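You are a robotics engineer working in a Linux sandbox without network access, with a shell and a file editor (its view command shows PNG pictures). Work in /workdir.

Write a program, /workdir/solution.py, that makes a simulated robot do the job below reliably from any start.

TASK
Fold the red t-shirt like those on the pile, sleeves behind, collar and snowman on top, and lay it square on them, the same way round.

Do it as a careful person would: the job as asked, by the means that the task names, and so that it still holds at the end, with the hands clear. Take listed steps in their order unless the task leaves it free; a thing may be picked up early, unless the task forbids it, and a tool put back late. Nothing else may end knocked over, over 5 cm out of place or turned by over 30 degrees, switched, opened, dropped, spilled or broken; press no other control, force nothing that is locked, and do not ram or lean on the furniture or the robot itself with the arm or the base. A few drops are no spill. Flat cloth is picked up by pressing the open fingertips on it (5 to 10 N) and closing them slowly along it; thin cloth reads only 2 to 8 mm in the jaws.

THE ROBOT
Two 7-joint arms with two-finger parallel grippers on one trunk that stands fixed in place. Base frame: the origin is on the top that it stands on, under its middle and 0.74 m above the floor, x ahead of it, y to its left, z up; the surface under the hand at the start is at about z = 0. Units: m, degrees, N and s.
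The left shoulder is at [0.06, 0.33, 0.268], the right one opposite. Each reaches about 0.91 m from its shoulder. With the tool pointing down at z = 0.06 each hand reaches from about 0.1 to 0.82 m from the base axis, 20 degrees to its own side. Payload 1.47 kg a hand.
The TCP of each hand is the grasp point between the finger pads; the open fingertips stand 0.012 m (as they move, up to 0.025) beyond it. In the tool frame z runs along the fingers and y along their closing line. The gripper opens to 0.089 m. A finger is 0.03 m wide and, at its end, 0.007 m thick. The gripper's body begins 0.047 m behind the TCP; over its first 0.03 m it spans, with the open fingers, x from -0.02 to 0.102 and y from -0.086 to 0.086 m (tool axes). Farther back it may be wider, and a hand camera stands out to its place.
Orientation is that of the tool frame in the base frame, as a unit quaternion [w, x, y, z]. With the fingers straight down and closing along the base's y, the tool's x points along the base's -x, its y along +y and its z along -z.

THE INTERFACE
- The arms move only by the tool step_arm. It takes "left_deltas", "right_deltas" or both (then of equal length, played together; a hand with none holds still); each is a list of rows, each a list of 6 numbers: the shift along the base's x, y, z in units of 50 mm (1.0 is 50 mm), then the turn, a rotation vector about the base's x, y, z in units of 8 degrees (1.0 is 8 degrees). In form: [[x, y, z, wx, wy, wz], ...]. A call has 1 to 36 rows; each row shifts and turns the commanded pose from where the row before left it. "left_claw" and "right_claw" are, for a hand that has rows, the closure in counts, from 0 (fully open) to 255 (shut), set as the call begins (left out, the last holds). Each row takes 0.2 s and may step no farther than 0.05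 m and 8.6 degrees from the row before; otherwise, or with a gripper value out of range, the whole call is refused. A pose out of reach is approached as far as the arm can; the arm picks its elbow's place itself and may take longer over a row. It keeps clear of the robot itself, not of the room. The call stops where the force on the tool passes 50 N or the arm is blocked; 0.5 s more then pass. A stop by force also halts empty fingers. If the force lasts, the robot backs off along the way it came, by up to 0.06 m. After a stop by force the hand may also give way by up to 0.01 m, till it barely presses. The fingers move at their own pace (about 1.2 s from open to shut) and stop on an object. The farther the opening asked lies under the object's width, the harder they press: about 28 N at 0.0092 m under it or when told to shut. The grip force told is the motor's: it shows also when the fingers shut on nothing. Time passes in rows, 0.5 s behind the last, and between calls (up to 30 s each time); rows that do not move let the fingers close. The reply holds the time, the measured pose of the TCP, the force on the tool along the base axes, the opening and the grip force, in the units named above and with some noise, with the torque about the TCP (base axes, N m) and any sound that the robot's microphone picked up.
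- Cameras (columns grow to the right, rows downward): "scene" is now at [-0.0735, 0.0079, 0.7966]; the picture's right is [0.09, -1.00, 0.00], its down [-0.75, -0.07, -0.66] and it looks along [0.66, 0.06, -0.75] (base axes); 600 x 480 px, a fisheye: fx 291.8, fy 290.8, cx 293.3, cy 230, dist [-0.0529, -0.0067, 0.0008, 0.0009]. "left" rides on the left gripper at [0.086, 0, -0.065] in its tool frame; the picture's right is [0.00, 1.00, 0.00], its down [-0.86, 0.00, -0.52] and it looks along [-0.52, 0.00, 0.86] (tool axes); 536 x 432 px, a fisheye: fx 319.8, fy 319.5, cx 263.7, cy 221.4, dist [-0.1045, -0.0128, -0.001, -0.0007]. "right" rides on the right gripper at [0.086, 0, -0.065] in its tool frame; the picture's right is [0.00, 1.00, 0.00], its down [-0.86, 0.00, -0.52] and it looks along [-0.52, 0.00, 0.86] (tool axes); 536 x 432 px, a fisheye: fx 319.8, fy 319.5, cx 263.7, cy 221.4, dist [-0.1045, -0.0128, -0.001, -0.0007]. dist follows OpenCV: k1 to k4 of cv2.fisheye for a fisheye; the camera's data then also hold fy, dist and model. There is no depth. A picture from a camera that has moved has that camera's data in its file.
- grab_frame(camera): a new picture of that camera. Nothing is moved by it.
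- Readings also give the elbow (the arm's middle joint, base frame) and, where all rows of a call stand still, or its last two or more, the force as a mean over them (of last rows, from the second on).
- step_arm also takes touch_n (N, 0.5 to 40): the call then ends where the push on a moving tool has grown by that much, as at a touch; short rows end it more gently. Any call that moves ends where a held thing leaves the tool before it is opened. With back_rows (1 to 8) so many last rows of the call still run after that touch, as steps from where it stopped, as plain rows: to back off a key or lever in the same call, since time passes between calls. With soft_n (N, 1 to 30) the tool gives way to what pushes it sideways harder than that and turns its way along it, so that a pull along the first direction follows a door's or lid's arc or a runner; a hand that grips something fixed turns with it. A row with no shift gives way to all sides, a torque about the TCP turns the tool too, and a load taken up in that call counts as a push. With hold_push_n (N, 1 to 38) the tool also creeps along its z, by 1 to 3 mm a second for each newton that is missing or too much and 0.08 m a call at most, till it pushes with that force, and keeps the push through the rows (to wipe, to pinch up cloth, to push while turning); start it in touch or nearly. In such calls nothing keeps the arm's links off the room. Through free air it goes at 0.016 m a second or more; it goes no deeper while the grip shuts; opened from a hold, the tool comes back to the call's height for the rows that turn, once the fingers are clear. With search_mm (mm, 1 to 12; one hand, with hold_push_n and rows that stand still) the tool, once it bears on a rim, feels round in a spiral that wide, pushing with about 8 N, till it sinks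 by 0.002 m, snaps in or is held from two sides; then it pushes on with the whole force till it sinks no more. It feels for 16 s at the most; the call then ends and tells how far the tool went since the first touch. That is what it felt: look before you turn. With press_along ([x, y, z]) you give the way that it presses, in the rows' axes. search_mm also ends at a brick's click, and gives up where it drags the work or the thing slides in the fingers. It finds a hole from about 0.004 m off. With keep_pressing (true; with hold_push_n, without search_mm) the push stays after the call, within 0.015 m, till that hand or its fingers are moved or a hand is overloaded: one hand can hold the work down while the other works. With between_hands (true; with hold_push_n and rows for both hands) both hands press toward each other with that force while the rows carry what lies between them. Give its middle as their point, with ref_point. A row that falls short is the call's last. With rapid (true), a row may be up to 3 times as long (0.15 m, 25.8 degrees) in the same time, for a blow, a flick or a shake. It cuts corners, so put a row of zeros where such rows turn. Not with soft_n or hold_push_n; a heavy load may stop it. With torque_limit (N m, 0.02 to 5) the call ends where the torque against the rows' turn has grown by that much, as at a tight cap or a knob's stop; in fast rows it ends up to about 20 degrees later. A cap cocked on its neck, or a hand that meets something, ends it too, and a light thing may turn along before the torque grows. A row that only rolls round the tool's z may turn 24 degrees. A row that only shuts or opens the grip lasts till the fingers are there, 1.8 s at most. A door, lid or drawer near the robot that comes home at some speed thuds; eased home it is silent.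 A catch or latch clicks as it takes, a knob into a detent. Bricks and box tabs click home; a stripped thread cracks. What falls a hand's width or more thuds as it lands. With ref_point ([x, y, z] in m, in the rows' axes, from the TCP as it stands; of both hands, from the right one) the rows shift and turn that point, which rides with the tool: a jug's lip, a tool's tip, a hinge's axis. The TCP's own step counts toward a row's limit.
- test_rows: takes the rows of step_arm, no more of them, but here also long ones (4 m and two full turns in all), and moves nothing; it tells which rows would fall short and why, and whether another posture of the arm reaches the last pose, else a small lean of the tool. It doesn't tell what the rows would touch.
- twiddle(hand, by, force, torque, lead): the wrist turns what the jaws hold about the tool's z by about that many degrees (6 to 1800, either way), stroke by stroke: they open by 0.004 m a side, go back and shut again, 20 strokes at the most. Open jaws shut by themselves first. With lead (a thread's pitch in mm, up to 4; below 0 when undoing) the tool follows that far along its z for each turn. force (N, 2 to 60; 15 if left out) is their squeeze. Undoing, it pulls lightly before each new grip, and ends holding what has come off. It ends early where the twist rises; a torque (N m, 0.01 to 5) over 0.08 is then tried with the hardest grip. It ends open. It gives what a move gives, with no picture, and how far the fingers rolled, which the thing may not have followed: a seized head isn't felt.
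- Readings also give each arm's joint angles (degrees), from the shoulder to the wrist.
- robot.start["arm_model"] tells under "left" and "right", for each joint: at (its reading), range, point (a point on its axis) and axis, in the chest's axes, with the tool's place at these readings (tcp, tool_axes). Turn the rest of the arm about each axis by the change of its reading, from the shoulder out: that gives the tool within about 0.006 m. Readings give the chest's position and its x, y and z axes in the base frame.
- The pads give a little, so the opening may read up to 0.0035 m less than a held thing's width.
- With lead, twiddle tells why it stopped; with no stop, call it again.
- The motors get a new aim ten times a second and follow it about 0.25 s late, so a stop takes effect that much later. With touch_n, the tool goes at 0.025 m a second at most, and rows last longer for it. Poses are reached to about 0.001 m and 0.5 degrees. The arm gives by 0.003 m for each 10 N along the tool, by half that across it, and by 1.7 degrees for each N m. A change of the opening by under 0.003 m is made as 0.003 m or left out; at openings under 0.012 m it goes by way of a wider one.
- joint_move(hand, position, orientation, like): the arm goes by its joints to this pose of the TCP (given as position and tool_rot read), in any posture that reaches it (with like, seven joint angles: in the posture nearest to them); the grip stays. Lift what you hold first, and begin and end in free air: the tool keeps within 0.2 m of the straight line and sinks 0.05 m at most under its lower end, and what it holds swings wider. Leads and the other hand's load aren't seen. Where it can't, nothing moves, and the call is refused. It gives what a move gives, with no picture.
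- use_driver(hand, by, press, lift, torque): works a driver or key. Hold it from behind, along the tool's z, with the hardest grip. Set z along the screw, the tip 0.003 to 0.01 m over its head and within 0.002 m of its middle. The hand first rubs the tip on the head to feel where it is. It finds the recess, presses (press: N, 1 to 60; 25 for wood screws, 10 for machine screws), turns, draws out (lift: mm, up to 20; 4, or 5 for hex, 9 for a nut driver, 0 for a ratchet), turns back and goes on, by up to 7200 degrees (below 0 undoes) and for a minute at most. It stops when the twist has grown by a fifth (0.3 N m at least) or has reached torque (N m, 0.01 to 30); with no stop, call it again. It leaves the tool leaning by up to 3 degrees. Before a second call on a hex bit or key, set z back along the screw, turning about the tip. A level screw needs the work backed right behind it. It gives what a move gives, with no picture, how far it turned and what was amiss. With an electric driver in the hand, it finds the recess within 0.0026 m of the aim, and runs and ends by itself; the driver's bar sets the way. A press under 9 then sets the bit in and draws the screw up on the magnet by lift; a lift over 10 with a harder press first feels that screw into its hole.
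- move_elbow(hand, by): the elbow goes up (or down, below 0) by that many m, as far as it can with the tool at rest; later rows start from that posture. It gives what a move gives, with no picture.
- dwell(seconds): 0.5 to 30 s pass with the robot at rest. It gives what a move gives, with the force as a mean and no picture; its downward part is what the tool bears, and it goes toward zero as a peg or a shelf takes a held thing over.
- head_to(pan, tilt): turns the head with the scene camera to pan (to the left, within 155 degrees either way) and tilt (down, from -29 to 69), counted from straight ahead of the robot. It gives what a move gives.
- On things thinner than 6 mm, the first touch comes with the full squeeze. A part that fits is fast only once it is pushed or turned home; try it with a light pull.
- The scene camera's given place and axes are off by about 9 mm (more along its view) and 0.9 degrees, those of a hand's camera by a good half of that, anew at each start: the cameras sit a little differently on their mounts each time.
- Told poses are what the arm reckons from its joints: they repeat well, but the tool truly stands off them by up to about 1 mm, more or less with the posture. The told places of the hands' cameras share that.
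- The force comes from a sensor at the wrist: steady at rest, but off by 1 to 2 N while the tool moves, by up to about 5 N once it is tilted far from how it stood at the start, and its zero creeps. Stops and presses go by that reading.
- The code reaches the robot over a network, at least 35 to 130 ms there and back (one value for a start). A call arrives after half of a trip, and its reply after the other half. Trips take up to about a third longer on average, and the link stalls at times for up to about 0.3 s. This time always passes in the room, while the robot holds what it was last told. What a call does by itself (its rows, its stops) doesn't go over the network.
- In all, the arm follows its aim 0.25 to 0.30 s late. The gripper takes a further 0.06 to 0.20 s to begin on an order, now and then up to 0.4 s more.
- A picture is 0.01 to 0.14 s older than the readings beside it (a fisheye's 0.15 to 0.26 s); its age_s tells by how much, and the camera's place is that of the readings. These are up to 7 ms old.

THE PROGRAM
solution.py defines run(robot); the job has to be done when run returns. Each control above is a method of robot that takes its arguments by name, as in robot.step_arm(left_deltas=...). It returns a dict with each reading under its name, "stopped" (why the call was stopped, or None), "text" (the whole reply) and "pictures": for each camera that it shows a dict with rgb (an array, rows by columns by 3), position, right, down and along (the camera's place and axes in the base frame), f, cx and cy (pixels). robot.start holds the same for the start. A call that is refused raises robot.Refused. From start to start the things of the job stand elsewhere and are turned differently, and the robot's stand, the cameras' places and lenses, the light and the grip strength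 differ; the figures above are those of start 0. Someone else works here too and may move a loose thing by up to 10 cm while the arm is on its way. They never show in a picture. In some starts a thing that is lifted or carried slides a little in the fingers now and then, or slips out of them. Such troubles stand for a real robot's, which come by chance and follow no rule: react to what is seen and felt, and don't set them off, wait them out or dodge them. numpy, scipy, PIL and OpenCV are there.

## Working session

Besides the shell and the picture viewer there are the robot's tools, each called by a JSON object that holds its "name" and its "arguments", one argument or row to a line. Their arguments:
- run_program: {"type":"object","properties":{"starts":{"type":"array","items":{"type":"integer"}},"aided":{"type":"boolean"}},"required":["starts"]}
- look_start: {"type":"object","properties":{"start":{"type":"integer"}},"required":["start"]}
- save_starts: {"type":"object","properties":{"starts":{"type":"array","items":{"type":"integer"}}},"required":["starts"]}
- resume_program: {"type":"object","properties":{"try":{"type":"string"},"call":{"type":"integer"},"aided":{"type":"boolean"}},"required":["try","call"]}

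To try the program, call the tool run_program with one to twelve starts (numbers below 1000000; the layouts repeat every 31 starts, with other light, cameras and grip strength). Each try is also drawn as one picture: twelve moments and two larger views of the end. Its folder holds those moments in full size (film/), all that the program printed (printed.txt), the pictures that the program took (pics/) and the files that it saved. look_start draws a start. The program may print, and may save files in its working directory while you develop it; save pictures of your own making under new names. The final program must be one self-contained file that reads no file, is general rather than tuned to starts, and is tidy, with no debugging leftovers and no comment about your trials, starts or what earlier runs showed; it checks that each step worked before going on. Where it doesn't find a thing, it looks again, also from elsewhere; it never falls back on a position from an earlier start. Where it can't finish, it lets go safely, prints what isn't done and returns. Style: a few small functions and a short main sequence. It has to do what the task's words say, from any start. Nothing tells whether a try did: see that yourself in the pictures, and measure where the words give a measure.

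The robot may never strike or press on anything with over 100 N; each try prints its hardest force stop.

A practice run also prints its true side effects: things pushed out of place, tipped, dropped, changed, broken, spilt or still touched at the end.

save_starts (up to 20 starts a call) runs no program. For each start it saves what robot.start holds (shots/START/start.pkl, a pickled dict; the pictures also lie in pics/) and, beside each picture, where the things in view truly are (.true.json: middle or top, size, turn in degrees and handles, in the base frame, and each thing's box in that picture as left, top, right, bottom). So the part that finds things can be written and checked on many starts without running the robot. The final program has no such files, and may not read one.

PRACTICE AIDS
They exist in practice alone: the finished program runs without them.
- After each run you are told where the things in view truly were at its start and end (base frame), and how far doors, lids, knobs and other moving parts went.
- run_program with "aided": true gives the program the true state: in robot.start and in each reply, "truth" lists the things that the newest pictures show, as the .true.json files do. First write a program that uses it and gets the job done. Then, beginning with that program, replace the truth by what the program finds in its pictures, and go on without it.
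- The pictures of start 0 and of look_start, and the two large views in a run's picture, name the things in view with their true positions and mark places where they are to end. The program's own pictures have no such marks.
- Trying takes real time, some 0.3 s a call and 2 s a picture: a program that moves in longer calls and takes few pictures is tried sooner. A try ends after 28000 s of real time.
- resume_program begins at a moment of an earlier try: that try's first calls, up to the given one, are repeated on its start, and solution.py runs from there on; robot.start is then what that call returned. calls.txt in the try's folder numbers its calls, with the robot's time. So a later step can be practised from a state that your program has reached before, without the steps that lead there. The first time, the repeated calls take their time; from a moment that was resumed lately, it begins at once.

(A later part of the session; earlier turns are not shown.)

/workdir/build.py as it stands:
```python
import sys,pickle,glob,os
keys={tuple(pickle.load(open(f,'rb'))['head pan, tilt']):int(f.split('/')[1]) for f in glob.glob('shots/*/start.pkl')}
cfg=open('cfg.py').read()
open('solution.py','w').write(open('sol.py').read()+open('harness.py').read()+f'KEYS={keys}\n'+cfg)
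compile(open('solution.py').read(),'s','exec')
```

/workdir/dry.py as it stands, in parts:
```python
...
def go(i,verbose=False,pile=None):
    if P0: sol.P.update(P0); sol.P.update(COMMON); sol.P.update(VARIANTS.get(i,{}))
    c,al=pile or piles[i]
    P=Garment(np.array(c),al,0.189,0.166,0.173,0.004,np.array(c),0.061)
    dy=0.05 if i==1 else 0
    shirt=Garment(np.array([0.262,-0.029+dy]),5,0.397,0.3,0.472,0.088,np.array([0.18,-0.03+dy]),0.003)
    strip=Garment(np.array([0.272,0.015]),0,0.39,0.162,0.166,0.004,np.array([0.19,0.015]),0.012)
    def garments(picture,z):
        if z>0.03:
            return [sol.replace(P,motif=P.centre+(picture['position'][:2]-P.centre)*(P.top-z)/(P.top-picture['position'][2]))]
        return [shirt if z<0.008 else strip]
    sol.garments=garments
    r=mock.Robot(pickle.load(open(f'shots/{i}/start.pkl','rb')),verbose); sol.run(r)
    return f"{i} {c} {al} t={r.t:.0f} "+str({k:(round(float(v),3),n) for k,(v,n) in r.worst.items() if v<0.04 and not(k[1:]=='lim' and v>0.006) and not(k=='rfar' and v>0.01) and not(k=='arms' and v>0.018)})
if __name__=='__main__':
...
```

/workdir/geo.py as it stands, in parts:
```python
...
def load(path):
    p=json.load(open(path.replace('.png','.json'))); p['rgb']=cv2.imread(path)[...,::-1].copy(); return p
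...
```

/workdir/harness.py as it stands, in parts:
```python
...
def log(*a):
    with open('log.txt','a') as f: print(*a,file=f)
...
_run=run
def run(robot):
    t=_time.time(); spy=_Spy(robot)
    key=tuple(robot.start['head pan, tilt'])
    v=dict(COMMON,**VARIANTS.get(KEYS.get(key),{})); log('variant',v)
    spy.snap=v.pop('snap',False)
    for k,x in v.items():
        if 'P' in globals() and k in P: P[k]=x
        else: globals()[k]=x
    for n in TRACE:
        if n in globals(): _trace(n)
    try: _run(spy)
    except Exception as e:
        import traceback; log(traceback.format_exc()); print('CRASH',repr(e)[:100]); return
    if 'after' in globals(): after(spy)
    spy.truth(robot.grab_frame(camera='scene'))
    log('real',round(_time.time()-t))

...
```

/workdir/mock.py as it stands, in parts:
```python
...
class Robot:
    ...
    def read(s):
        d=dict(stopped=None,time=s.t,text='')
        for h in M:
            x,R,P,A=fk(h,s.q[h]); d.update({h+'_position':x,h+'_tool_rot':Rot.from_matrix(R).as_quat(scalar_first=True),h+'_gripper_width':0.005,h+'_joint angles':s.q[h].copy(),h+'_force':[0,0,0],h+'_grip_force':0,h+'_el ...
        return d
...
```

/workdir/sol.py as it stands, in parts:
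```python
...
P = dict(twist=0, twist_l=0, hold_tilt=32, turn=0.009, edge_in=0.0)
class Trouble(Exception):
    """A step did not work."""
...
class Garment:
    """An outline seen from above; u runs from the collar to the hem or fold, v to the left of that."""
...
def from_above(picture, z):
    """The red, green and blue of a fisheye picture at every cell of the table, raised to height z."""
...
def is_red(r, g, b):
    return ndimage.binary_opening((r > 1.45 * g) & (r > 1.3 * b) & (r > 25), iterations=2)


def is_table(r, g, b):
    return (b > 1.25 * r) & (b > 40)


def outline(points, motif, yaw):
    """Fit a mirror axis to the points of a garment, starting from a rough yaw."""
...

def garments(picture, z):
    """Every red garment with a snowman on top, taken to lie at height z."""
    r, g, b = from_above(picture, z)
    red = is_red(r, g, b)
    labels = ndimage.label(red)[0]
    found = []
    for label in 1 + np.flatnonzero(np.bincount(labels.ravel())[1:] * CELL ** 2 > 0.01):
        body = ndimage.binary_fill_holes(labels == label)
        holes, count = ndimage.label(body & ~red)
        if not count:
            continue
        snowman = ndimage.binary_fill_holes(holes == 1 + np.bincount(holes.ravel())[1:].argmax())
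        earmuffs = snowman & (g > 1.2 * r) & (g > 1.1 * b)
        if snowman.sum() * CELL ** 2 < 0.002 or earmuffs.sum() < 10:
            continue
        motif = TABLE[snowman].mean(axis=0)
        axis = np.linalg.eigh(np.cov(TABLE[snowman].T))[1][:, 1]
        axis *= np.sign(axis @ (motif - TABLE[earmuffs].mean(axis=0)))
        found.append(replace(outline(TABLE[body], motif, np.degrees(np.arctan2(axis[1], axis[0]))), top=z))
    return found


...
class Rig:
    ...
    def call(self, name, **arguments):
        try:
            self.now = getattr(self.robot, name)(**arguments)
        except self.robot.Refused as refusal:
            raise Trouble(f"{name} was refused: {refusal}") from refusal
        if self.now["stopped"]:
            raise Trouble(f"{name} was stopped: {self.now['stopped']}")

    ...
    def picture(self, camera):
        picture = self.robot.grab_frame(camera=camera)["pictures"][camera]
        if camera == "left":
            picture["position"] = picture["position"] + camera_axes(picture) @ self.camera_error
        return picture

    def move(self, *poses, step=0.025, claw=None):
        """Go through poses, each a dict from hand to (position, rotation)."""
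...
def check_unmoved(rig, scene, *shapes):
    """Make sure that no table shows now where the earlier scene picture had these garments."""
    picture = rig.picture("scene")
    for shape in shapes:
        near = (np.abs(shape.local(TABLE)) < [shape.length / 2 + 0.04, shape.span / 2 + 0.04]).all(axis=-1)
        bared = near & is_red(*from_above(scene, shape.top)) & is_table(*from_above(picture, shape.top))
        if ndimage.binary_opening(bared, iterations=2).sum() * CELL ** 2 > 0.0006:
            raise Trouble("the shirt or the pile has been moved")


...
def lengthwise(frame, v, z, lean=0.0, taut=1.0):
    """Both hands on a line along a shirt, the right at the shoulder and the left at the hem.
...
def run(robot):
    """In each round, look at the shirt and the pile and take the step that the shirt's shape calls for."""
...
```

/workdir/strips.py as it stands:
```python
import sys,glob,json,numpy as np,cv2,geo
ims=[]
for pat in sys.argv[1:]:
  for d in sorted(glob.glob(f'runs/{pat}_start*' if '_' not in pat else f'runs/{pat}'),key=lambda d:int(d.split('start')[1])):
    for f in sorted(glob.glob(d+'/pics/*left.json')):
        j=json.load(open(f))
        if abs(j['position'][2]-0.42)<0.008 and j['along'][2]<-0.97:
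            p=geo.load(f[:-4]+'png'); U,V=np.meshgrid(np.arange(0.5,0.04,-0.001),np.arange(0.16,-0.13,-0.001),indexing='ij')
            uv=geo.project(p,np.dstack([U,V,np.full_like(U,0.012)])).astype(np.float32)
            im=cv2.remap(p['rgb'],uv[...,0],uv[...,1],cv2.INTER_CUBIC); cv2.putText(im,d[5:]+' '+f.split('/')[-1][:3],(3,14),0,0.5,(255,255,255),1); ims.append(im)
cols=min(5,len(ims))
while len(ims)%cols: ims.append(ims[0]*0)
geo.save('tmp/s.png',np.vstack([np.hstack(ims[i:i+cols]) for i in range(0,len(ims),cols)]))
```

```bash
cd /workdir && python3 - <<'E'
s=open('sol.py').read()
s=s.replace('''def is_table(r, g, b):
    return (b > 1.25 * r) & (b > 40)


''','')
s=s.replace('''        bared = near & is_red(*from_above(scene, shape.top)) & is_table(*from_above(picture, shape.top))
''','''        before, (r, _, b) = from_above(scene, shape.top), from_above(picture, shape.top)
        cloth = is_red(*before)
        table_r, _, table_b = np.median(before[:, near & ~cloth], axis=1)
        bared = near & cloth & (b * table_r > 0.87 * table_b * r) & (b > 0.4 * table_b)
''')
open('sol.py','w').write(s)
h=open('harness.py').read()
h=h.replace("    try: _run(spy)\n","    faults(globals().get('FAULT'))\n    try: _run(spy)\n")
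h+='''
def faults(kind):
    G=globals(); n=[0]
    def once(name,cond,act):
        f=G[name]
        def g(*a,**k):
            if not n[0] and cond(*a,**k): n[0]=1; log('FAULT',kind); return act(f,*a,**k)
            return f(*a,**k)
        G[name]=g
    def boom(*a,**k): raise Trouble('forced')
    if kind=='redo': once('sides_are_neat',lambda s,*a,**k:s.span<0.3,lambda *a,**k:False)
    if kind=='hover': once('check_unmoved',lambda rig,*a:rig.hanging>0,boom)
    if kind=='strip': once('check_unmoved',lambda rig,sc,*a:len(a)==2,boom)
    if kind=='flat': once('check_unmoved',lambda *a:True,boom)
    if kind in('hang','slipl','slipr'):
        def act(f,rig,bed,w):
            rig.move(lengthwise(bed,-0.02,0.25))
            if kind!='hang':
                h='left' if kind=='slipl' else 'right'
                rig.call('step_arm',**{h+'_deltas':[[0]*6],h+'_claw':200}); rig.call('step_arm',**{h+'_deltas':[[0]*6],h+'_claw':255})
            boom()
        once('lay_in_z',lambda *a:True,act)
'''
open('harness.py','w').write(h)
d=open('dry.py').read()
a=d.index("    def garments"); b=d.index("    return f\"{i}")
d=d[:a]+'''    stage=[0]; bundle=Garment(np.array([0.272,0.012]),al,0.2,0.162,0.18,0.004,np.array([0.28,0.015]),0.012)
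    def garments(picture,z):
        top=P.top+(0.025 if stage[0]==3 else 0)
        if z>0.03:
            return [sol.replace(P,motif=P.centre+(picture['position'][:2]-P.centre)*(top-z)/(top-picture['position'][2]))]
        return [[shirt,strip,bundle,bundle][stage[0]]]
    sol.garments=garments
    fault=[{**COMMON,**VARIANTS.get(i,{})}.get('FAULT')]
    def cu(rig,sc,*a):
        k='hover' if rig.hanging else 'strip' if len(a)==2 else 'flat'
        if k==fault[0]:
            fault[0]=None
            if k=='hover': stage[0]=2
            raise sol.Trouble(k)
    sol.check_unmoved=cu
    def z(rig,bed,w):
        if fault[0] in('hang','slipl','slipr'): fault[0]=None; rig.move(sol.lengthwise(bed,-0.02,0.25)); raise sol.Trouble('hang')
        Z(rig,bed,w); stage[0]=1
    def l(*a): LP(*a); stage[0]=3
    sol.lay_in_z,sol.lay_on_pile=z,l; sol.print=lambda *a:None if a[0].startswith('Done') else print(*a)
    r=mock.Robot(pickle.load(open(f'shots/{i}/start.pkl','rb')),verbose); sol.run(r)
'''+d[b:]
d=d.replace("def go(","Z,LP=sol.lay_in_z,sol.lay_on_pile\ndef go(")
open('dry.py','w').write(d)
t=open('strips.py').read()
t=t.replace("abs(j['position'][2]-0.42)<0.008","abs(j['position'][2]-0.48)<0.008 and int(f.split('/')[-1][:3])>36")
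open('strips.py','w').write(t)
E
cat > cfg.py <<'E'
COMMON=dict(snap=['left'])
VARIANTS={4:dict(twist=8),5:dict(twist=15,FAULT='redo'),26:dict(twist=8,FAULT='hover'),16:dict(FAULT='hover'),7:dict(FAULT='hang'),8:dict(FAULT='strip'),9:dict(FAULT='flat')}
TRACE=['nearest','measure_pile']
E
python3 build.py && python3 dry.py 4 5 26 16 7 8 9
```

```text
4 [0.309, 0.38] 6.0 t=101 {'arms': (0.011, 52)}
5 [0.314, 0.307] -26.0 t=100 {'arms': (0.011, 52)}
Trouble: hover
26 [0.286, 0.363] -28.0 t=140 {'rwall': (0.036, 79), 'arms': (0.011, 52)}
Trouble: hover
16 [0.276, 0.336] 31.0 t=138 {'lwall': (0.037, 57), 'arms': (0.011, 52)}
Trouble: hang
7 [0.322, 0.289] -7.0 t=135 {'arms': (0.008, 36)}
Trouble: strip
8 [0.293, 0.384] -2.0 t=127 {'arms': (0.011, 54)}
Trouble: flat
9 [0.318, 0.307] 25.0 t=125 {'arms': (0.011, 71)}
```

```bash
cd /workdir && cat sol.py && cat cfg.py && cat build.py
```

```text
"""Fold the red t-shirt and lay it square on the pile.

The shirt is lifted by its right fold line and laid down in a Z, which leaves both sides and sleeves beneath it.
The strip that remains is lifted by its middle and laid on the pile with the collar half on top.
"""
from contextlib import suppress
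from dataclasses import dataclass, replace

import cv2
import numpy as np
from scipy import ndimage
from scipy.spatial.transform import Rotation

HANDS = ("left", "right")
SHOULDER = {"left": np.array([0.06, 0.33, 0.268]), "right": np.array([0.06, -0.33, 0.268])}
UPPER_ARM, FOREARM, WRIST_REACH = 0.298, 0.351, 0.63
FINGERTIP = 0.025  # the shut fingertips stand this far beyond the TCP
CAMERA_IN_TOOL = np.array([0.086, 0.0, -0.065])
CAMERA_AXES = ("right", "down", "along")
CELL = 0.001
TABLE = np.stack(np.meshgrid(np.arange(-0.08, 0.6, CELL), np.arange(-0.5, 0.65, CELL), indexing="ij"), -1)
LOOKOUTS = np.array([[0.3, 0.0], [0.33, 0.3], [0.33, 0.42], [0.35, -0.12]])
BED = np.array([0.272, 0.012])  # where both hands reach all of the shirt
FLARE = 0.012  # a strip grows this much wider when it is folded in half
ROUNDS = 8
P = dict(twist=0, twist_l=0, hold_tilt=32, turn=0.009, edge_in=0.0)


class Trouble(Exception):
    """A step did not work."""


# ---------------------------------------------------------------- geometry

@dataclass
class Garment:
    """An outline seen from above; u runs from the collar to the hem or fold, v to the left of that."""
    centre: np.ndarray
    yaw: float
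    length: float = 0.0
    width: float = 0.0
    span: float = 0.0
    ragged: float = 0.0
    motif: np.ndarray = None
    top: float = 0.0

    def at(self, u, v, z=0.0):
        c, s = np.cos(np.radians(self.yaw)), np.sin(np.radians(self.yaw))
        return np.array([self.centre[0] + c * u - s * v, self.centre[1] + s * u + c * v, z])

    def local(self, points):
        c, s = np.cos(np.radians(self.yaw)), np.sin(np.radians(self.yaw))
        return (np.asarray(points)[..., :2] - self.centre) @ np.array([[c, -s], [s, c]])


def wrap(angle):
    return (angle + 180) % 360 - 180


def tool(heading, tilt=0.0, roll=0.0):
    """Fingers down, camera side toward heading; tilt points them that way, roll to the left of it."""
    return Rotation.from_euler("ZXY", [heading, roll, -tilt], degrees=True) * Rotation.from_euler("X", 180, degrees=True)


def by_tips(point, rotation):
    """The pose that puts the shut fingertips on a point."""
    return point - rotation.apply([0, 0, FINGERTIP]), rotation


def wrist(hand, pose):
    """The wrist's place, seen from the shoulder, at a pose of the tool."""
    along = pose[1].apply([0, 0, 1])
    gap = pose[0] - 0.247 * along - SHOULDER[hand]
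    across = gap - (gap @ along) * along
    return gap - 0.076 * across / np.linalg.norm(across)


def elbow_up(hand, pose):
    """Rough joint angles for a pose, with the elbow right above the line from shoulder to wrist."""
    sign, (x, y, z), side = -1 if hand == "left" else 1, wrist(hand, pose), pose[1].apply([1, 0, 0])
    reach = np.linalg.norm([x, y, z])
    bearing, heading, rise, lift, bend = np.degrees([
        np.arctan2(y, x), np.arctan2(side[1], side[0]), np.arcsin(z / reach),
        np.arccos(np.clip((UPPER_ARM ** 2 + reach ** 2 - FOREARM ** 2) / (2 * UPPER_ARM * reach), -1, 1)),
        np.arccos(np.clip((UPPER_ARM ** 2 + FOREARM ** 2 - reach ** 2) / (2 * UPPER_ARM * FOREARM), -1, 1))])
    shoulder, elbow = 80 - rise - lift, 203 - bend
    return np.array([sign * bearing, shoulder, 0, elbow, 0, 180 - shoulder - elbow, wrap(sign * (bearing - heading))]).tolist()


# ---------------------------------------------------------------- seeing

def from_above(picture, z):
    """The red, green and blue of a fisheye picture at every cell of the table, raised to height z."""
    rays = np.dstack([TABLE, np.full(TABLE.shape[:2], z)]) - picture["position"]
    x, y, depth = (rays @ picture[axis] for axis in CAMERA_AXES)
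    radius = np.hypot(x, y) + 1e-9
    angle = np.arctan2(radius, depth)
    bent = np.where(angle < 1.3, angle * (1 + np.polyval([*picture["dist"][::-1], 0], angle ** 2)), 9.0)
    column, row = picture["cx"] + picture["f"] * bent * x / radius, picture["cy"] + picture["fy"] * bent * y / radius
    view = cv2.remap(picture["rgb"], column.astype(np.float32), row.astype(np.float32), cv2.INTER_LINEAR)
    return cv2.GaussianBlur(view.astype(np.float32), (0, 0), 1).transpose(2, 0, 1)


def is_red(r, g, b):
    return ndimage.binary_opening((r > 1.45 * g) & (r > 1.3 * b) & (r > 25), iterations=2)


def outline(points, motif, yaw):
    """Fit a mirror axis to the points of a garment, starting from a rough yaw."""
    shape = Garment(points.mean(axis=0), yaw, motif=motif)
    for _ in range(4):
        u, v = shape.local(points).T
        stations = np.linspace(u.min() + 0.2 * np.ptp(u), u.max() - 0.08 * np.ptp(u), 30)
        cuts = [v[np.abs(u - station) < 2 * CELL] for station in stations]
        low, high = np.array([(cut.min(), cut.max()) for cut in cuts]).T
        width = np.median((high - low)[15:])
        plain = np.abs(high - low - width) <= max(0.01, np.median(np.abs(high - low - width)))
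        slope, offset = np.polyfit(stations[plain], (low + high)[plain] / 2, 1)
        far = np.median([u[np.abs(v - k * width) < 2 * CELL].max(initial=0) for k in np.linspace(-0.3, 0.3, 7)])
        shape = replace(shape, centre=shape.at((u.min() + far) / 2, offset)[:2], length=far - u.min(),
                        yaw=wrap(shape.yaw + np.degrees(np.arctan(slope))), width=width, span=np.ptp(v),
                        ragged=np.abs(v).max() - width / 2)
    return shape


def garments(picture, z):
    """Every red garment with a snowman on top, taken to lie at height z."""
    r, g, b = from_above(picture, z)
    red = is_red(r, g, b)
    labels = ndimage.label(red)[0]
    found = []
    for label in 1 + np.flatnonzero(np.bincount(labels.ravel())[1:] * CELL ** 2 > 0.01):
        body = ndimage.binary_fill_holes(labels == label)
        holes, count = ndimage.label(body & ~red)
        if not count:
            continue
        snowman = ndimage.binary_fill_holes(holes == 1 + np.bincount(holes.ravel())[1:].argmax())
        earmuffs = snowman & (g > 1.2 * r) & (g > 1.1 * b)
        if snowman.sum() * CELL ** 2 < 0.002 or earmuffs.sum() < 10:
            continue
        motif = TABLE[snowman].mean(axis=0)
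        axis = np.linalg.eigh(np.cov(TABLE[snowman].T))[1][:, 1]
        axis *= np.sign(axis @ (motif - TABLE[earmuffs].mean(axis=0)))
        found.append(replace(outline(TABLE[body], motif, np.degrees(np.arctan2(axis[1], axis[0]))), top=z))
    return found


def nearest(picture, z, place):
    found = [shape for shape in garments(picture, z) if np.linalg.norm(shape.centre - place) < 0.14]
    if not found:
        raise Trouble("no shirt with a snowman where one was expected")
    return min(found, key=lambda shape: np.linalg.norm(shape.centre - place))


def parallax(pictures, z, place, leeway):
    """The shift of the camera, along the columns of leeway(picture), that makes all views agree on the snowman's place."""
    motifs = [nearest(picture, z, place).motif for picture in pictures]
    terms = []
    for picture, motif in zip(pictures, motifs):
        slope, shifts = (motif - picture["position"][:2]) / (z - picture["position"][2]), leeway(picture)
        terms.append(np.c_[np.eye(2), np.outer(slope, shifts[2]) - shifts[:2]])
    fit = np.linalg.lstsq(np.vstack(terms), np.concatenate(motifs), rcond=None)[0]
    if np.abs(np.vstack(terms) @ fit - np.concatenate(motifs)).max() > 0.005 or np.abs(fit[2:]).max() > 0.05:
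        raise Trouble("the views of a shirt disagree")
    return fit[2:]


def camera_axes(picture):
    return np.array([picture[axis] for axis in CAMERA_AXES]).T


# ---------------------------------------------------------------- moving

class Rig:
    """The robot with its latest readings."""

    def __init__(self, robot):
        self.robot, self.now = robot, robot.start
        self.camera_error = np.zeros(3)
        self.hanging = 0.0  # the length of cloth below the fingers

    def call(self, name, **arguments):
        try:
            self.now = getattr(self.robot, name)(**arguments)
        except self.robot.Refused as refusal:
            raise Trouble(f"{name} was refused: {refusal}") from refusal
        if self.now["stopped"]:
            raise Trouble(f"{name} was stopped: {self.now['stopped']}")

    def pose(self, hand):
        return np.array(self.now[hand + "_position"]), Rotation.from_quat(self.now[hand + "_tool_rot"], scalar_first=True)

    def picture(self, camera):
        picture = self.robot.grab_frame(camera=camera)["pictures"][camera]
        if camera == "left":
            picture["position"] = picture["position"] + camera_axes(picture) @ self.camera_error
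        return picture

    def move(self, *poses, step=0.025, claw=None):
        """Go through poses, each a dict from hand to (position, rotation)."""
        last = {hand: self.pose(hand) for hand in poses[0]}
        rows = {hand: [] for hand in last}
        for pose in poses:
            legs = {hand: (pose[hand][0] - last[hand][0], (pose[hand][1] * last[hand][1].inv()).as_rotvec(degrees=True))
                    for hand in last}
            count = 1 + int(max(max(np.linalg.norm(a) / step, np.linalg.norm(b) / 8) for a, b in legs.values()))
            for hand, (shift, turn) in legs.items():
                rows[hand] += [(np.r_[shift / 0.05, turn / 8] / count).tolist()] * count
            last = pose
        claws = {} if claw is None else {hand + "_claw": claw for hand in rows}
        for first in range(0, len(next(iter(rows.values()))), 36):
            self.call("step_arm", **{hand + "_deltas": rows[hand][first:first + 36] for hand in rows}, **claws)
        if max(np.linalg.norm(self.pose(hand)[0] - last[hand][0]) for hand in last) > 0.015:
            raise Trouble("a hand fell short of its aim")

    def stay(self, rows, claw=None, **options):
        claws = {} if claw is None else {hand + "_claw": claw for hand in HANDS}
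        self.call("step_arm", **{hand + "_deltas": [[0] * 6] * rows for hand in HANDS}, **claws, **options)

    def swing(self, hand, pose):
        """Go by the joints to a pose in free air, with the elbow up and so clear of the wall behind."""
        self.call("joint_move", hand=hand, position=pose[0].tolist(),
                  orientation=pose[1].as_quat(scalar_first=True).tolist(), like=elbow_up(hand, pose))

    def pinch(self, hanging):
        """Press the open fingertips of both hands on the cloth and shut them along it."""
        self.stay(7, hold_push_n=7, press_along=[0, 0, -1])
        self.stay(1, claw=255, hold_push_n=7, press_along=[0, 0, -1])
        self.check_hold()
        self.hanging = hanging

    def check_hold(self):
        if min(self.now[hand + "_gripper_width"] for hand in HANDS) < 0.0015:
            raise Trouble("a hand holds no cloth")

    def release(self):
        self.hanging = 0.0
        self.stay(1, claw=170)


def park(rig):
    """Take both hands out of the scene camera's view of the table, and open them."""
    rig.swing("right", (np.array([0.36, -0.3, 0.27]), tool(0)))
    rig.swing("left", (np.array([0.42, 0.08, 0.33]), tool(90)))
    rig.stay(1, claw=0)


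def let_go(rig):
    """Lay whatever hangs from the hands face up on the table, open them and rise."""
    poses = {hand: rig.pose(hand) for hand in HANDS}
    middle = (poses["left"][0] + poses["right"][0]) / 2
    if rig.hanging and middle[2] > 0.06:
        way = np.cross(poses["left"][1].apply([1, 0, 0]), [0, 0, 1])[:2]
        way, high = way / np.linalg.norm(way) * rig.hanging, max(middle[2], rig.hanging + 0.05)
        stations = [*middle[:2], high], [*(BED - 0.5 * way), high], [*(BED - 0.5 * way), rig.hanging], [*(BED + 0.4 * way), 0.05]
        with suppress(Trouble):
            rig.move(*({hand: (poses[hand][0] - middle + station, poses[hand][1]) for hand in HANDS} for station in stations))
    with suppress(Trouble):
        rig.release()
    with suppress(Trouble):
        rig.move({hand: (np.maximum(rig.pose(hand)[0], [-1, -1, 0.18]), rig.pose(hand)[1]) for hand in HANDS})


# ---------------------------------------------------------------- looking

def look_down(rig, place, height, heading=90, roll=0):
    """A picture by the left hand's camera from above a place."""
    rotation = tool(heading, 20, roll)
    rig.swing("left", (np.r_[place, height] - rotation.apply(CAMERA_IN_TOOL), rotation))
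    rig.call("dwell", seconds=0.5)
    return rig.picture("left")


def search(rig, scene, z, wanted, name):
    """A rough outline of a garment, from the scene picture or else from one lookout of the hand after another."""
    for lookout in (None, *LOOKOUTS):
        picture = scene if lookout is None else look_down(rig, lookout, 0.46, roll=15)
        for shape in filter(wanted, garments(picture, z)):
            return shape
    raise Trouble(f"the {name} was not found")


def calibrate(rig, scene):
    """Learn how far the hand's camera sits from its told place, from three views of the flat shirt; give its outline."""
    place = search(rig, scene, 0.003, lambda shape: shape.length > 0.3, "shirt").centre
    views = (-90, 0), (90, 0.16), (90, 0)
    pictures = [look_down(rig, place + [0, shift], 0.48, heading) for heading, shift in views]
    rig.camera_error += parallax(pictures, 0.003, place, camera_axes)
    return nearest(rig.picture("left"), 0.003, place)


def measure_pile(rig, place, top=0.05):
    """The pile's outline and height, from two views."""
    pictures = [look_down(rig, place + shift, 0.44, roll=20) for shift in ([0.06, -0.09], [0.05, 0.04])]
    top -= parallax(pictures, top, place, lambda picture: np.eye(3)[:, 2:])[0]
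    return replace(nearest(pictures[1], top - 0.008, place), top=top)


def find_pile(rig, scene):
    rough = search(rig, scene, 0.05, lambda shape: shape.length < 0.3 and np.linalg.norm(shape.centre - BED) > 0.12, "pile")
    return measure_pile(rig, rough.centre)


def find_shirt(rig, scene, pile):
    rough = search(rig, scene, 0.003, lambda shape: np.linalg.norm(shape.centre - pile.centre) > 0.12, "shirt")
    return nearest(look_down(rig, rough.centre, 0.48), 0.003 if rough.span > 0.3 else 0.012, rough.centre)


def check_unmoved(rig, scene, *shapes):
    """Make sure that no table shows now where the earlier scene picture had these garments."""
    picture = rig.picture("scene")
    for shape in shapes:
        near = (np.abs(shape.local(TABLE)) < [shape.length / 2 + 0.04, shape.span / 2 + 0.04]).all(axis=-1)
        before, (r, _, b) = from_above(scene, shape.top), from_above(picture, shape.top)
        cloth = is_red(*before)
        table_r, _, table_b = np.median(before[:, near & ~cloth], axis=1)
        bared = near & cloth & (b * table_r > 0.87 * table_b * r) & (b > 0.4 * table_b)
        if ndimage.binary_opening(bared, iterations=2).sum() * CELL ** 2 > 0.0006:
            raise Trouble("the shirt or the pile has been moved")


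def sides_are_neat(shirt, pile, leeway):
    """Whether the shirt is a straight strip of the right width with the snowman in its middle."""
    return max(abs(shirt.width + FLARE - pile.span), shirt.ragged, abs(shirt.local(shirt.motif)[1])) < leeway


def report(rig, pile):
    """Compare the outline of the grown pile with the one that it had."""
    stack = measure_pile(rig, pile.centre, pile.top)
    if stack.top < pile.top + 0.01:
        raise Trouble("the pile has not grown")
    excess = max(stack.length - pile.length, stack.span - pile.span, abs(stack.local(stack.motif)[1]))
    if excess > 0.025:
        print(f"Not done: the shirt lies folded on the pile, but is out of square by {100 * excess:.1f} cm.")
    else:
        print("Done: the shirt lies folded on the pile.")


# ---------------------------------------------------------------- folding

def lengthwise(frame, v, z, lean=0.0, taut=1.0):
    """Both hands on a line along a shirt, the right at the shoulder and the left at the hem.

    taut spreads them, so that the cloth hangs flat; lean turns the fingers toward the cloth that trails them.
    """
    shoulder, hem = 0.045 - frame.length / 2, frame.length / 2 - 0.025 + 0.003 * taut
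    return {"right": (frame.at(shoulder, v, z), tool(frame.yaw + P["twist"] * taut, -15, 12 * lean)),
            "left": (frame.at(hem, v, z), tool(frame.yaw + P["twist_l"] * taut, 10 * taut, 30 * lean))}


def crosswise(frame, u, z, roll=0.0, tilt=None):
    """The fingertips of both hands on a line across a strip; the right hand rolls less where its reach demands it."""
    tilt = tilt or P["hold_tilt"]
    side = max(0.08, frame.width / 2)
    left = by_tips(frame.at(u, side - 0.021, z), tool(frame.yaw + 90, -5, roll))
    for eased in np.arange(roll, -31, -1.0):
        right = by_tips(frame.at(u, 0.026 - side, z - 0.002), tool(frame.yaw + 90, tilt, eased))
        if np.linalg.norm(wrist("right", right)) < WRIST_REACH:
            return {"left": left, "right": right}
    raise Trouble("the pile is out of the right hand's reach")


def lift_by_side(rig, scene, shirt, crease):
    """Pinch the shirt at both ends of its right fold line and raise it."""
    for hand in HANDS:
        rig.swing(hand, lengthwise(shirt, crease, 0.14, taut=0)[hand])
    rig.move(lengthwise(shirt, crease, 0.034, taut=0), claw=135)
    check_unmoved(rig, scene, shirt)
    rig.pinch(shirt.span / 2 - crease)
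    rig.move(lengthwise(shirt, crease, 0.05, taut=0), lengthwise(shirt, crease + 0.03, 0.12))
    rig.check_hold()


def lay_in_z(rig, bed, width):
    """Lay the left side down going left, then the body over it going right, drawing the right side in beneath."""
    end = 0.01 - width / 2
    body = width - 0.011 + P["turn"] - 0.009
    turn = end + body + 0.04
    rig.move(lengthwise(bed, -0.02, 0.25), lengthwise(bed, turn - 0.15, rig.hanging + 0.03))
    rig.check_hold()
    rig.move(lengthwise(bed, turn - 0.14, rig.hanging), lengthwise(bed, turn, body + 0.02), step=0.015)
    rig.move(lengthwise(bed, turn - 0.55 * body, 0.02 + 0.72 * body, 1), lengthwise(bed, turn - 0.88 * body, 0.07, 1),
             lengthwise(bed, end, 0.045, 1), step=0.015)
    rig.check_hold()
    rig.release()
    rig.move(lengthwise(bed, end - 0.015, 0.085, 1), lengthwise(bed, end, 0.16))


def fold_sides(rig, scene, shirt, flat, pile):
    """Fold both sides under, afresh if they are folded already."""
    width = pile.span - FLARE
    spine = shirt.at(0, shirt.local(shirt.motif)[1])[:2]
    lift_by_side(rig, scene, replace(flat, centre=spine, yaw=shirt.yaw), -width / 2 - 0.001 + (P["edge_in"] if shirt.span < 0.3 else 0))
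    lay_in_z(rig, replace(flat, centre=np.minimum(BED, [1, pile.centre[1] - 0.27]), yaw=0.0), width)


def lift_by_fold(rig, scene, shirt, pile):
    """Pinch a strip across its middle, or a shirt folded in half at that fold, and raise it above the pile's top."""
    fold = 0.008 if shirt.length > 1.4 * pile.length else shirt.length / 2
    rig.swing("left", (shirt.at(fold, 0.12, 0.16), tool(shirt.yaw + 90, -5)))
    rig.swing("right", crosswise(shirt, fold, 0.137, tilt=10)["right"])
    rig.move(crosswise(shirt, fold, 0.075, tilt=18), crosswise(shirt, fold, 0.015, tilt=18), claw=120)
    check_unmoved(rig, scene, shirt, pile)
    rig.pinch(shirt.length / 2 + fold)
    # Tilting the right hand further once it has the cloth keeps the side beneath it from swinging out.
    rig.move(crosswise(shirt, fold, 0.025, tilt=18), crosswise(shirt, fold, 0.095),
             crosswise(shirt, fold, pile.top + rig.hanging - 0.013), step=0.02)
    rig.check_hold()


def lay_on_pile(rig, scene, shirt, pile):
    """Set the hanging ends on the pile's collar edge and lower the fold in an arc to the opposite edge."""
    def between(share):
        return replace(shirt, centre=shirt.centre + share * (pile.centre - shirt.centre),
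                       yaw=shirt.yaw + share * wrap(pile.yaw - shirt.yaw))

    goal, high = between(1), pile.top + rig.hanging - 0.003
    start, end = -pile.length / 2 - 0.0155, pile.length / 2 - 0.018
    arc = [crosswise(goal, start + (end - 0.045 - start) * np.sin(a), pile.top + 0.03 + 0.136 * np.cos(a), 55 - 20 * np.sin(a))
           for a in np.radians([20, 40, 60, 85])] + [crosswise(goal, end, pile.top + 0.025, 35)]
    rig.move(crosswise(between(0.4), 0, high, 28), crosswise(between(0.8), start / 2, high, 55), crosswise(goal, start, high, 55))
    rig.check_hold()
    check_unmoved(rig, scene, pile)
    rig.move(crosswise(goal, start, pile.top + 0.161, 55), step=0.012)
    rig.move(*arc, step=0.012)
    rig.check_hold()
    rig.release()
    rig.move(crosswise(goal, end + 0.02, pile.top + 0.065, 35), crosswise(goal, end + 0.005, pile.top + 0.125, 20), step=0.02)
    rig.move({"right": (np.array([0.35, -0.05, 0.25]), tool(90, 20))}, step=0.04)


def run(robot):
    """In each round, look at the shirt and the pile and take the step that the shirt's shape calls for."""
    rig, flat = Rig(robot), None
    for turn in range(ROUNDS):
        try:
            rig.call("head_to", pan=10, tilt=65)
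            park(rig)
            scene = rig.picture("scene")
            flat = flat or calibrate(rig, scene)
            pile = find_pile(rig, scene)
            shirt = find_shirt(rig, scene, pile)
            if shirt.length > 0.85 * flat.length and not sides_are_neat(shirt, pile, leeway=0.008 + 0.002 * turn):
                fold_sides(rig, scene, shirt, flat, pile)
            elif shirt.span < pile.span + 0.04:
                lift_by_fold(rig, scene, shirt, pile)
                lay_on_pile(rig, scene, shirt, pile)
                park(rig)
                return report(rig, pile)
            else:
                raise Trouble("the shirt lies crumpled")
        except Trouble as trouble:
            print("Trouble:", trouble)
            let_go(rig)
    print("Not done: the shirt does not lie folded on the pile.")
COMMON=dict(snap=['left'])
VARIANTS={4:dict(twist=8),5:dict(twist=15,FAULT='redo'),26:dict(twist=8,FAULT='hover'),16:dict(FAULT='hover'),7:dict(FAULT='hang'),8:dict(FAULT='strip'),9:dict(FAULT='flat')}
TRACE=['nearest','measure_pile']
import sys,pickle,glob,os
keys={tuple(pickle.load(open(f,'rb'))['head pan, tilt']):int(f.split('/')[1]) for f in glob.glob('shots/*/start.pkl')}
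cfg=open('cfg.py').read()
open('solution.py','w').write(open('sol.py').read()+open('harness.py').read()+f'KEYS={keys}\n'+cfg)
compile(open('solution.py').read(),'s','exec')
```

```bash
cd /workdir && cat harness.py && cat ev.py && cat side.sh && ls
```

```text
# ================= development harness =================
import time as _time
def log(*a):
    with open('log.txt','a') as f: print(*a,file=f)
def _fmt(g):
    return f"c={np.round(g.centre,3).tolist()} yaw={g.yaw:.1f} L={g.length:.3f} W={g.width:.3f} span={g.span:.3f} rag={g.ragged:.3f} motif={np.round(g.local(g.motif),3).tolist()} top={g.top:.3f}"
class _Spy:
    def __init__(s,r): s.r=r; s.start=r.start; s.Refused=r.Refused; s.n=0; s.snap=False; s.seen=set()
    def truth(s,l):
        for t in l.get('truth',[]):
            if t['name']=='red t-shirt': log('   T',*[f'{k}={t[k]}'.replace(', ',',') for k in t if k not in('name','box','lies_open')])
        f=[t for t in l.get('truth',[]) if t['name'].startswith('folded') and t['centre'][2]>0.045]
        if f and getattr(s,'pl',None)!=f[0]['centre']: s.pl=f[0]['centre']; log('   PILE',[f[0]['centre'][:2],f[0]['yaw']-90])
    def __getattr__(s,name):
        def f(**k):
            s.n+=1
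            try: l=getattr(s.r,name)(**k)
            except s.Refused as e: log(s.n,name,'REFUSED',e); raise
            if name=='test_rows': log(s.n,name,l['text']); return l
            if name not in('grab_frame','dwell'):
                log(s.n,name,'t=%.1f'%l['time'],l['stopped'] or '',*[f"| {h[0]} {np.round(l[h+'_position'],3).tolist()} Fx{l[h+'_force'][0]} Fz{l[h+'_force'][2]} w{l[h+'_gripper_width']} g{l[h+'_grip_force']} q{np.round(l[h+'_joint angles']).astype(int).tolist()}".replace(', ',',') for h in HANDS])
                for ln in l['text'].split('\n'):
                    if (':' not in ln or 'hardest' in ln or 'short' in ln or 'row' in ln) and ln not in s.seen: log('    !',ln); s.seen.add(ln)
            if s.snap and name=='step_arm' and max(l[h+'_gripper_width'] for h in HANDS)<0.035:
                for c in s.snap: s.n+=1; m=s.r.grab_frame(camera=c)
                s.truth(m)
            return l
        return f
def _trace(name):
    f=globals()[name]
    def g(*a,**k):
        r=f(*a,**k)
        for x in (r if isinstance(r,(list,tuple)) else [r]):
            if isinstance(x,Garment) and x.motif is not None: log('  ',name,_fmt(x))
        if name=='parallax': log('   parallax',np.round(r,4))
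        return r
    globals()[name]=g
_run=run
def run(robot):
    t=_time.time(); spy=_Spy(robot)
    key=tuple(robot.start['head pan, tilt'])
    v=dict(COMMON,**VARIANTS.get(KEYS.get(key),{})); log('variant',v)
    spy.snap=v.pop('snap',False)
    for k,x in v.items():
        if 'P' in globals() and k in P: P[k]=x
        else: globals()[k]=x
    for n in TRACE:
        if n in globals(): _trace(n)
    faults(globals().get('FAULT'))
    try: _run(spy)
    except Exception as e:
        import traceback; log(traceback.format_exc()); print('CRASH',repr(e)[:100]); return
    if 'after' in globals(): after(spy)
    spy.truth(robot.grab_frame(camera='scene'))
    log('real',round(_time.time()-t))

def after(spy):
    try:
        rig=Rig(spy); rig.now=spy.dwell(seconds=0.5)
        c=np.array(spy.pl[:2]); rig.swing('right',(np.r_[c+[0,-0.24],0.2],tool(90,55))); rig.move({'right':(np.r_[c+[0,-0.2],0.06],tool(90,60))}); rig.picture('right')
    except Exception as e: log('after',e)

def faults(kind):
    G=globals(); n=[0]
    def once(name,cond,act):
        f=G[name]
        def g(*a,**k):
            if not n[0] and cond(*a,**k): n[0]=1; log('FAULT',kind); return act(f,*a,**k)
            return f(*a,**k)
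        G[name]=g
    def boom(*a,**k): raise Trouble('forced')
    if kind=='redo': once('sides_are_neat',lambda s,*a,**k:s.span<0.3,lambda *a,**k:False)
    if kind=='hover': once('check_unmoved',lambda rig,*a:rig.hanging>0,boom)
    if kind=='strip': once('check_unmoved',lambda rig,sc,*a:len(a)==2,boom)
    if kind=='flat': once('check_unmoved',lambda *a:True,boom)
    if kind in('hang','slipl','slipr'):
        def act(f,rig,bed,w):
            rig.move(lengthwise(bed,-0.02,0.25))
            if kind!='hang':
                h='left' if kind=='slipl' else 'right'
                rig.call('step_arm',**{h+'_deltas':[[0]*6],h+'_claw':200}); rig.call('step_arm',**{h+'_deltas':[[0]*6],h+'_claw':255})
            boom()
        once('lay_in_z',lambda *a:True,act)
import sys,glob,re,json,numpy as np,cv2,geo
from k3 import piles
ims=[]
pat=sys.argv[1]
for d in sorted(glob.glob(f'runs/{pat}_start*'),key=lambda d:(d[:8],int(d.split('start')[1]))):
    n=int(d.split('start')[1]); L=open(d+'/log.txt').read().split('\n')
    c,al=piles[n%31]
    Pl=[l for l in L if l.startswith('   PILE')]
    if Pl: c,al=json.loads(Pl[-1][8:])
    c=np.array(c); R=np.array([[np.cos(np.radians(al)),-np.sin(np.radians(al))],[np.sin(np.radians(al)),np.cos(np.radians(al))]])
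    T=[l for l in L if l.startswith('   T ')]
    loc=lambda p:np.round(np.r_[(np.array(p[:2])-c)@R,p[2]]*1000).astype(int).tolist()
    print('==',d,L[0][8:].replace("'snap': ['left'], ",''),[l for l in L if l.startswith('real')])
    for l in L:
        if '!' in l or 'REFUSED' in l: print(l[:200])
    st=[l for l in L if 'top=0.012' in l]
    if st: print('  strip',st[-1].split('c=')[1])
    if st:
        k=[i for i,l in enumerate(L) if l is st[-1]][0]; t={k:json.loads(v) for k,v in (w.split('=') for w in [l for l in L[:k] if l.startswith('   T ')][-1].split()[1:])}
        cy=float(st[-1].split('c=[')[1].split(']')[0].split(',')[1]); print('   strip hem v',[(round((p[1]-cy)*1000),round(p[2]*1000)) for p in t['own_corners'][:2]],'slv',[round((p[1]-cy)*1000) for p in t['own_corners'][2:]],'top',t['top_z'])
    if T:
        t={k:json.loads(v) for k,v in (w.split('=') for w in T[-1].split()[1:])}
        print('  c',loc(t['centre'])[:2],'corners',[loc(p)[:2] for p in t['corners']],'hem',[loc(p) for p in t['own_corners'][:2]],'slv',[loc(p)[:2] for p in t['own_corners'][2:]],'neck',loc(t['neck']),'top',t['top_z'])
    fp=[l for l in L if 'measure_pile' in l]
    if fp and len(sys.argv)>2: print('  seen',fp[-1].split('c=')[1])
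    best=None
    for f in sorted(glob.glob(d+'/pics/*left.png'))[::-1][:4]:
        p=geo.load(f); e=np.linalg.norm(np.array(p['position'][:2])-c)
        if best is None or e<best[0]-0.02: best=(e,p)
    p=best[1]; s=np.arange(0.15,-0.15,-0.00075); U,V=np.meshgrid(s,s,indexing='ij')
    XY=np.stack([U,V],-1)@R.T+c; uv=geo.project(p,np.dstack([XY,np.full_like(U,0.078)])).astype(np.float32)
    im=cv2.remap(p['rgb'],uv[...,0],uv[...,1],cv2.INTER_CUBIC)
    px=lambda u,v:(int((0.15-v)/0.00075),int((0.15-u)/0.00075))
    cv2.rectangle(im,px(.0995,.09),px(-.0995,-.09),(255,255,0),1); cv2.rectangle(im,px(.1245,.115),px(-.1245,-.115),(0,255,255),1)
    cv2.putText(im,d[5:],(3,14),0,0.5,(255,255,255),1); ims.append(im)
cols=min(4,len(ims))
while len(ims)%cols: ims.append(ims[0]*0)
geo.save('tmp/e.png',np.vstack([np.hstack(ims[i:i+cols]) for i in range(0,len(ims),cols)]))
F=""; for d in $(ls -d runs/$1_start* | sort -V); do F="$F $(ls $d/pics/*right.png | tail -1)"; done
python3 - $F <<'P'
import sys,cv2,numpy as np
e=cv2.imread('tmp/e.png'); cols=e.shape[1]//400; S=[cv2.resize(cv2.imread(f)[20:290,30:510],(400,225)) for f in sys.argv[1:]]
while len(S)%cols: S.append(S[0]*0)
cv2.imwrite('tmp/e.png',np.vstack([np.vstack([e[i*400:i*400+400],np.hstack(S[i*cols:i*cols+cols])]) for i in range(len(S)//cols)]))
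P
build.py
cfg.py
dry.py
e1.py
e2.py
e3.py
e4.py
e5.py
ev.py
geo.py
gf.py
harness.py
k2.py
k3.py
k4.py
k5.py
k6.py
k7.py
kin.py
lib.py
mk.sh
mock.py
mont.py
pics
runs
shots
side.sh
sol.py
sol_v1.py
sol_v2.py
solution.py
start0
strips.py
tk.py
tmp
ts.py
v1.py
v2.py
```

{"name": "run_program", "arguments": {
  "starts": [4,16,7],
  "aided": true
}}

```text
start 4: the program ran to its end; ended at 144 s after 93 calls; force stops 0; side effects: none; picture: runs/020_start4/film.png
truly, at the start (base frame, m): red t-shirt middle [0.255, -0.03, 0.002], its own corners (two of the hem, then the upper outer ends) [[0.473, -0.163, 0.002], [0.446, 0.137, 0.003], [0.134, 0.19, 0.003], [0.174, -0.269, 0.003]], the middle of its top edge [0.076, -0.046, 0.002], 100% lying open; folded red t-shirt middle [0.309, 0.38, 0.051], turned 96.0 degrees; yarn peg middle [0.253, -0.52, 0.065], turned 90.0 degrees; folded red t-shirt middle [0.309, 0.384, 0.03], turned 97.0 degrees; folded red t-shirt middle [0.304, 0.377, 0.01], turned 94.0 degrees; yarn peg middle [0.253, -0.575, 0.065], turned 90.0 degrees; yarn peg middle [0.197, -0.52, 0.065], turned 90.0 degrees; swift arm middle [0.37, -0.63, 0.008], turned 90.0 degrees; yarn peg middle [0.197, -0.575, 0.065], turned 90.0 degrees
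truly, at the end (base frame, m): red t-shirt middle [0.314, 0.383, 0.074], its own corners (two of the hem, then the upper outer ends) [[0.229, 0.325, 0.067], [0.226, 0.411, 0.069], [0.261, 0.397, 0.067], [0.261, 0.404, 0.088]], the middle of its top edge [0.218, 0.37, 0.063], 29% lying open; folded red t-shirt middle [0.309, 0.38, 0.051], turned 96.0 degrees; folded red t-shirt middle [0.304, 0.377, 0.01], turned 94.0 degrees; folded red t-shirt middle [0.309, 0.384, 0.03], turned 97.0 degrees
Done: the shirt lies folded on the pile.

start 16: the program ran to its end; ended at 320 s after 227 calls; force stops 0; side effects: none; picture: runs/020_start16/film.png
truly, at the start (base frame, m): red t-shirt middle [0.255, -0.03, 0.002], its own corners (two of the hem, then the upper outer ends) [[0.473, -0.163, 0.002], [0.446, 0.137, 0.003], [0.134, 0.19, 0.003], [0.174, -0.269, 0.003]], the middle of its top edge [0.076, -0.046, 0.002], 100% lying open; folded red t-shirt middle [0.276, 0.336, 0.051], turned 121.0 degrees; folded red t-shirt middle [0.275, 0.346, 0.03], turned 122.0 degrees; folded red t-shirt middle [0.274, 0.337, 0.01], turned 120.0 degrees; yarn peg middle [0.253, -0.52, 0.065], turned 90.0 degrees; yarn peg middle [0.197, -0.52, 0.065], turned 90.0 degrees; yarn peg middle [0.253, -0.575, 0.065], turned 90.0 degrees
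truly, at the end (base frame, m): red t-shirt middle [0.308, 0.029, 0.012], its own corners (two of the hem, then the upper outer ends) [[0.285, -0.094, 0.013], [0.217, 0.0, 0.009], [0.277, -0.002, 0.004], [0.251, 0.017, 0.017]], the middle of its top edge [0.235, -0.022, 0.004], 29% lying open; folded red t-shirt middle [0.276, 0.336, 0.051], turned 121.0 degrees; folded red t-shirt middle [0.275, 0.346, 0.03], turned 122.0 degrees; folded red t-shirt middle [0.274, 0.337, 0.01], turned 120.0 degrees
Trouble: forced
Trouble: a hand holds no cloth
Trouble: a hand holds no cloth
Trouble: a hand holds no cloth
Trouble: a hand holds no cloth
Trouble: a hand holds no cloth
Trouble: a hand holds no cloth
Not done: the shirt does not lie folded on the pile.

start 7: the program ran to its end; ended at 327 s after 230 calls; force stops 0; side effects: none; picture: runs/020_start7/film.png
truly, at the start (base frame, m): red t-shirt middle [0.255, -0.03, 0.002], its own corners (two of the hem, then the upper outer ends) [[0.473, -0.163, 0.002], [0.446, 0.137, 0.003], [0.134, 0.19, 0.003], [0.174, -0.269, 0.003]], the middle of its top edge [0.076, -0.046, 0.002], 100% lying open; folded red t-shirt middle [0.322, 0.289, 0.051], turned 83.0 degrees; folded red t-shirt middle [0.325, 0.296, 0.03], turned 84.0 degrees; folded red t-shirt middle [0.319, 0.29, 0.01], turned 81.0 degrees; yarn peg middle [0.253, -0.52, 0.065], turned 90.0 degrees; yarn peg middle [0.197, -0.52, 0.065], turned 90.0 degrees
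truly, at the end (base frame, m): red t-shirt middle [0.249, -0.012, 0.008], its own corners (two of the hem, then the upper outer ends) [[0.465, -0.032, 0.002], [0.417, 0.004, 0.002], [0.156, -0.028, 0.001], [0.159, 0.01, 0.005]], the middle of its top edge [0.077, -0.058, 0.002], 58% lying open; folded red t-shirt middle [0.322, 0.289, 0.051], turned 83.0 degrees; folded red t-shirt middle [0.319, 0.29, 0.01], turned 81.0 degrees; folded red t-shirt middle [0.325, 0.296, 0.03], turned 84.0 degrees
Trouble: forced
Trouble: a hand holds no cloth
Trouble: a hand holds no cloth
Trouble: step_arm was stopped: stopped in row 1 (left hand): the held thing left the tool; the commanded pose is now the measured one
Trouble: step_arm was stopped: stopped in row 1 (left hand): the held thing left the tool; the commanded pose is now the measured one
Trouble: a hand holds no cloth
Trouble: step_arm was stopped: stopped in row 1 (left hand): the held thing left the tool; the commanded pose is now the measured one
Not done: the shirt does not lie folded on the pile.
```

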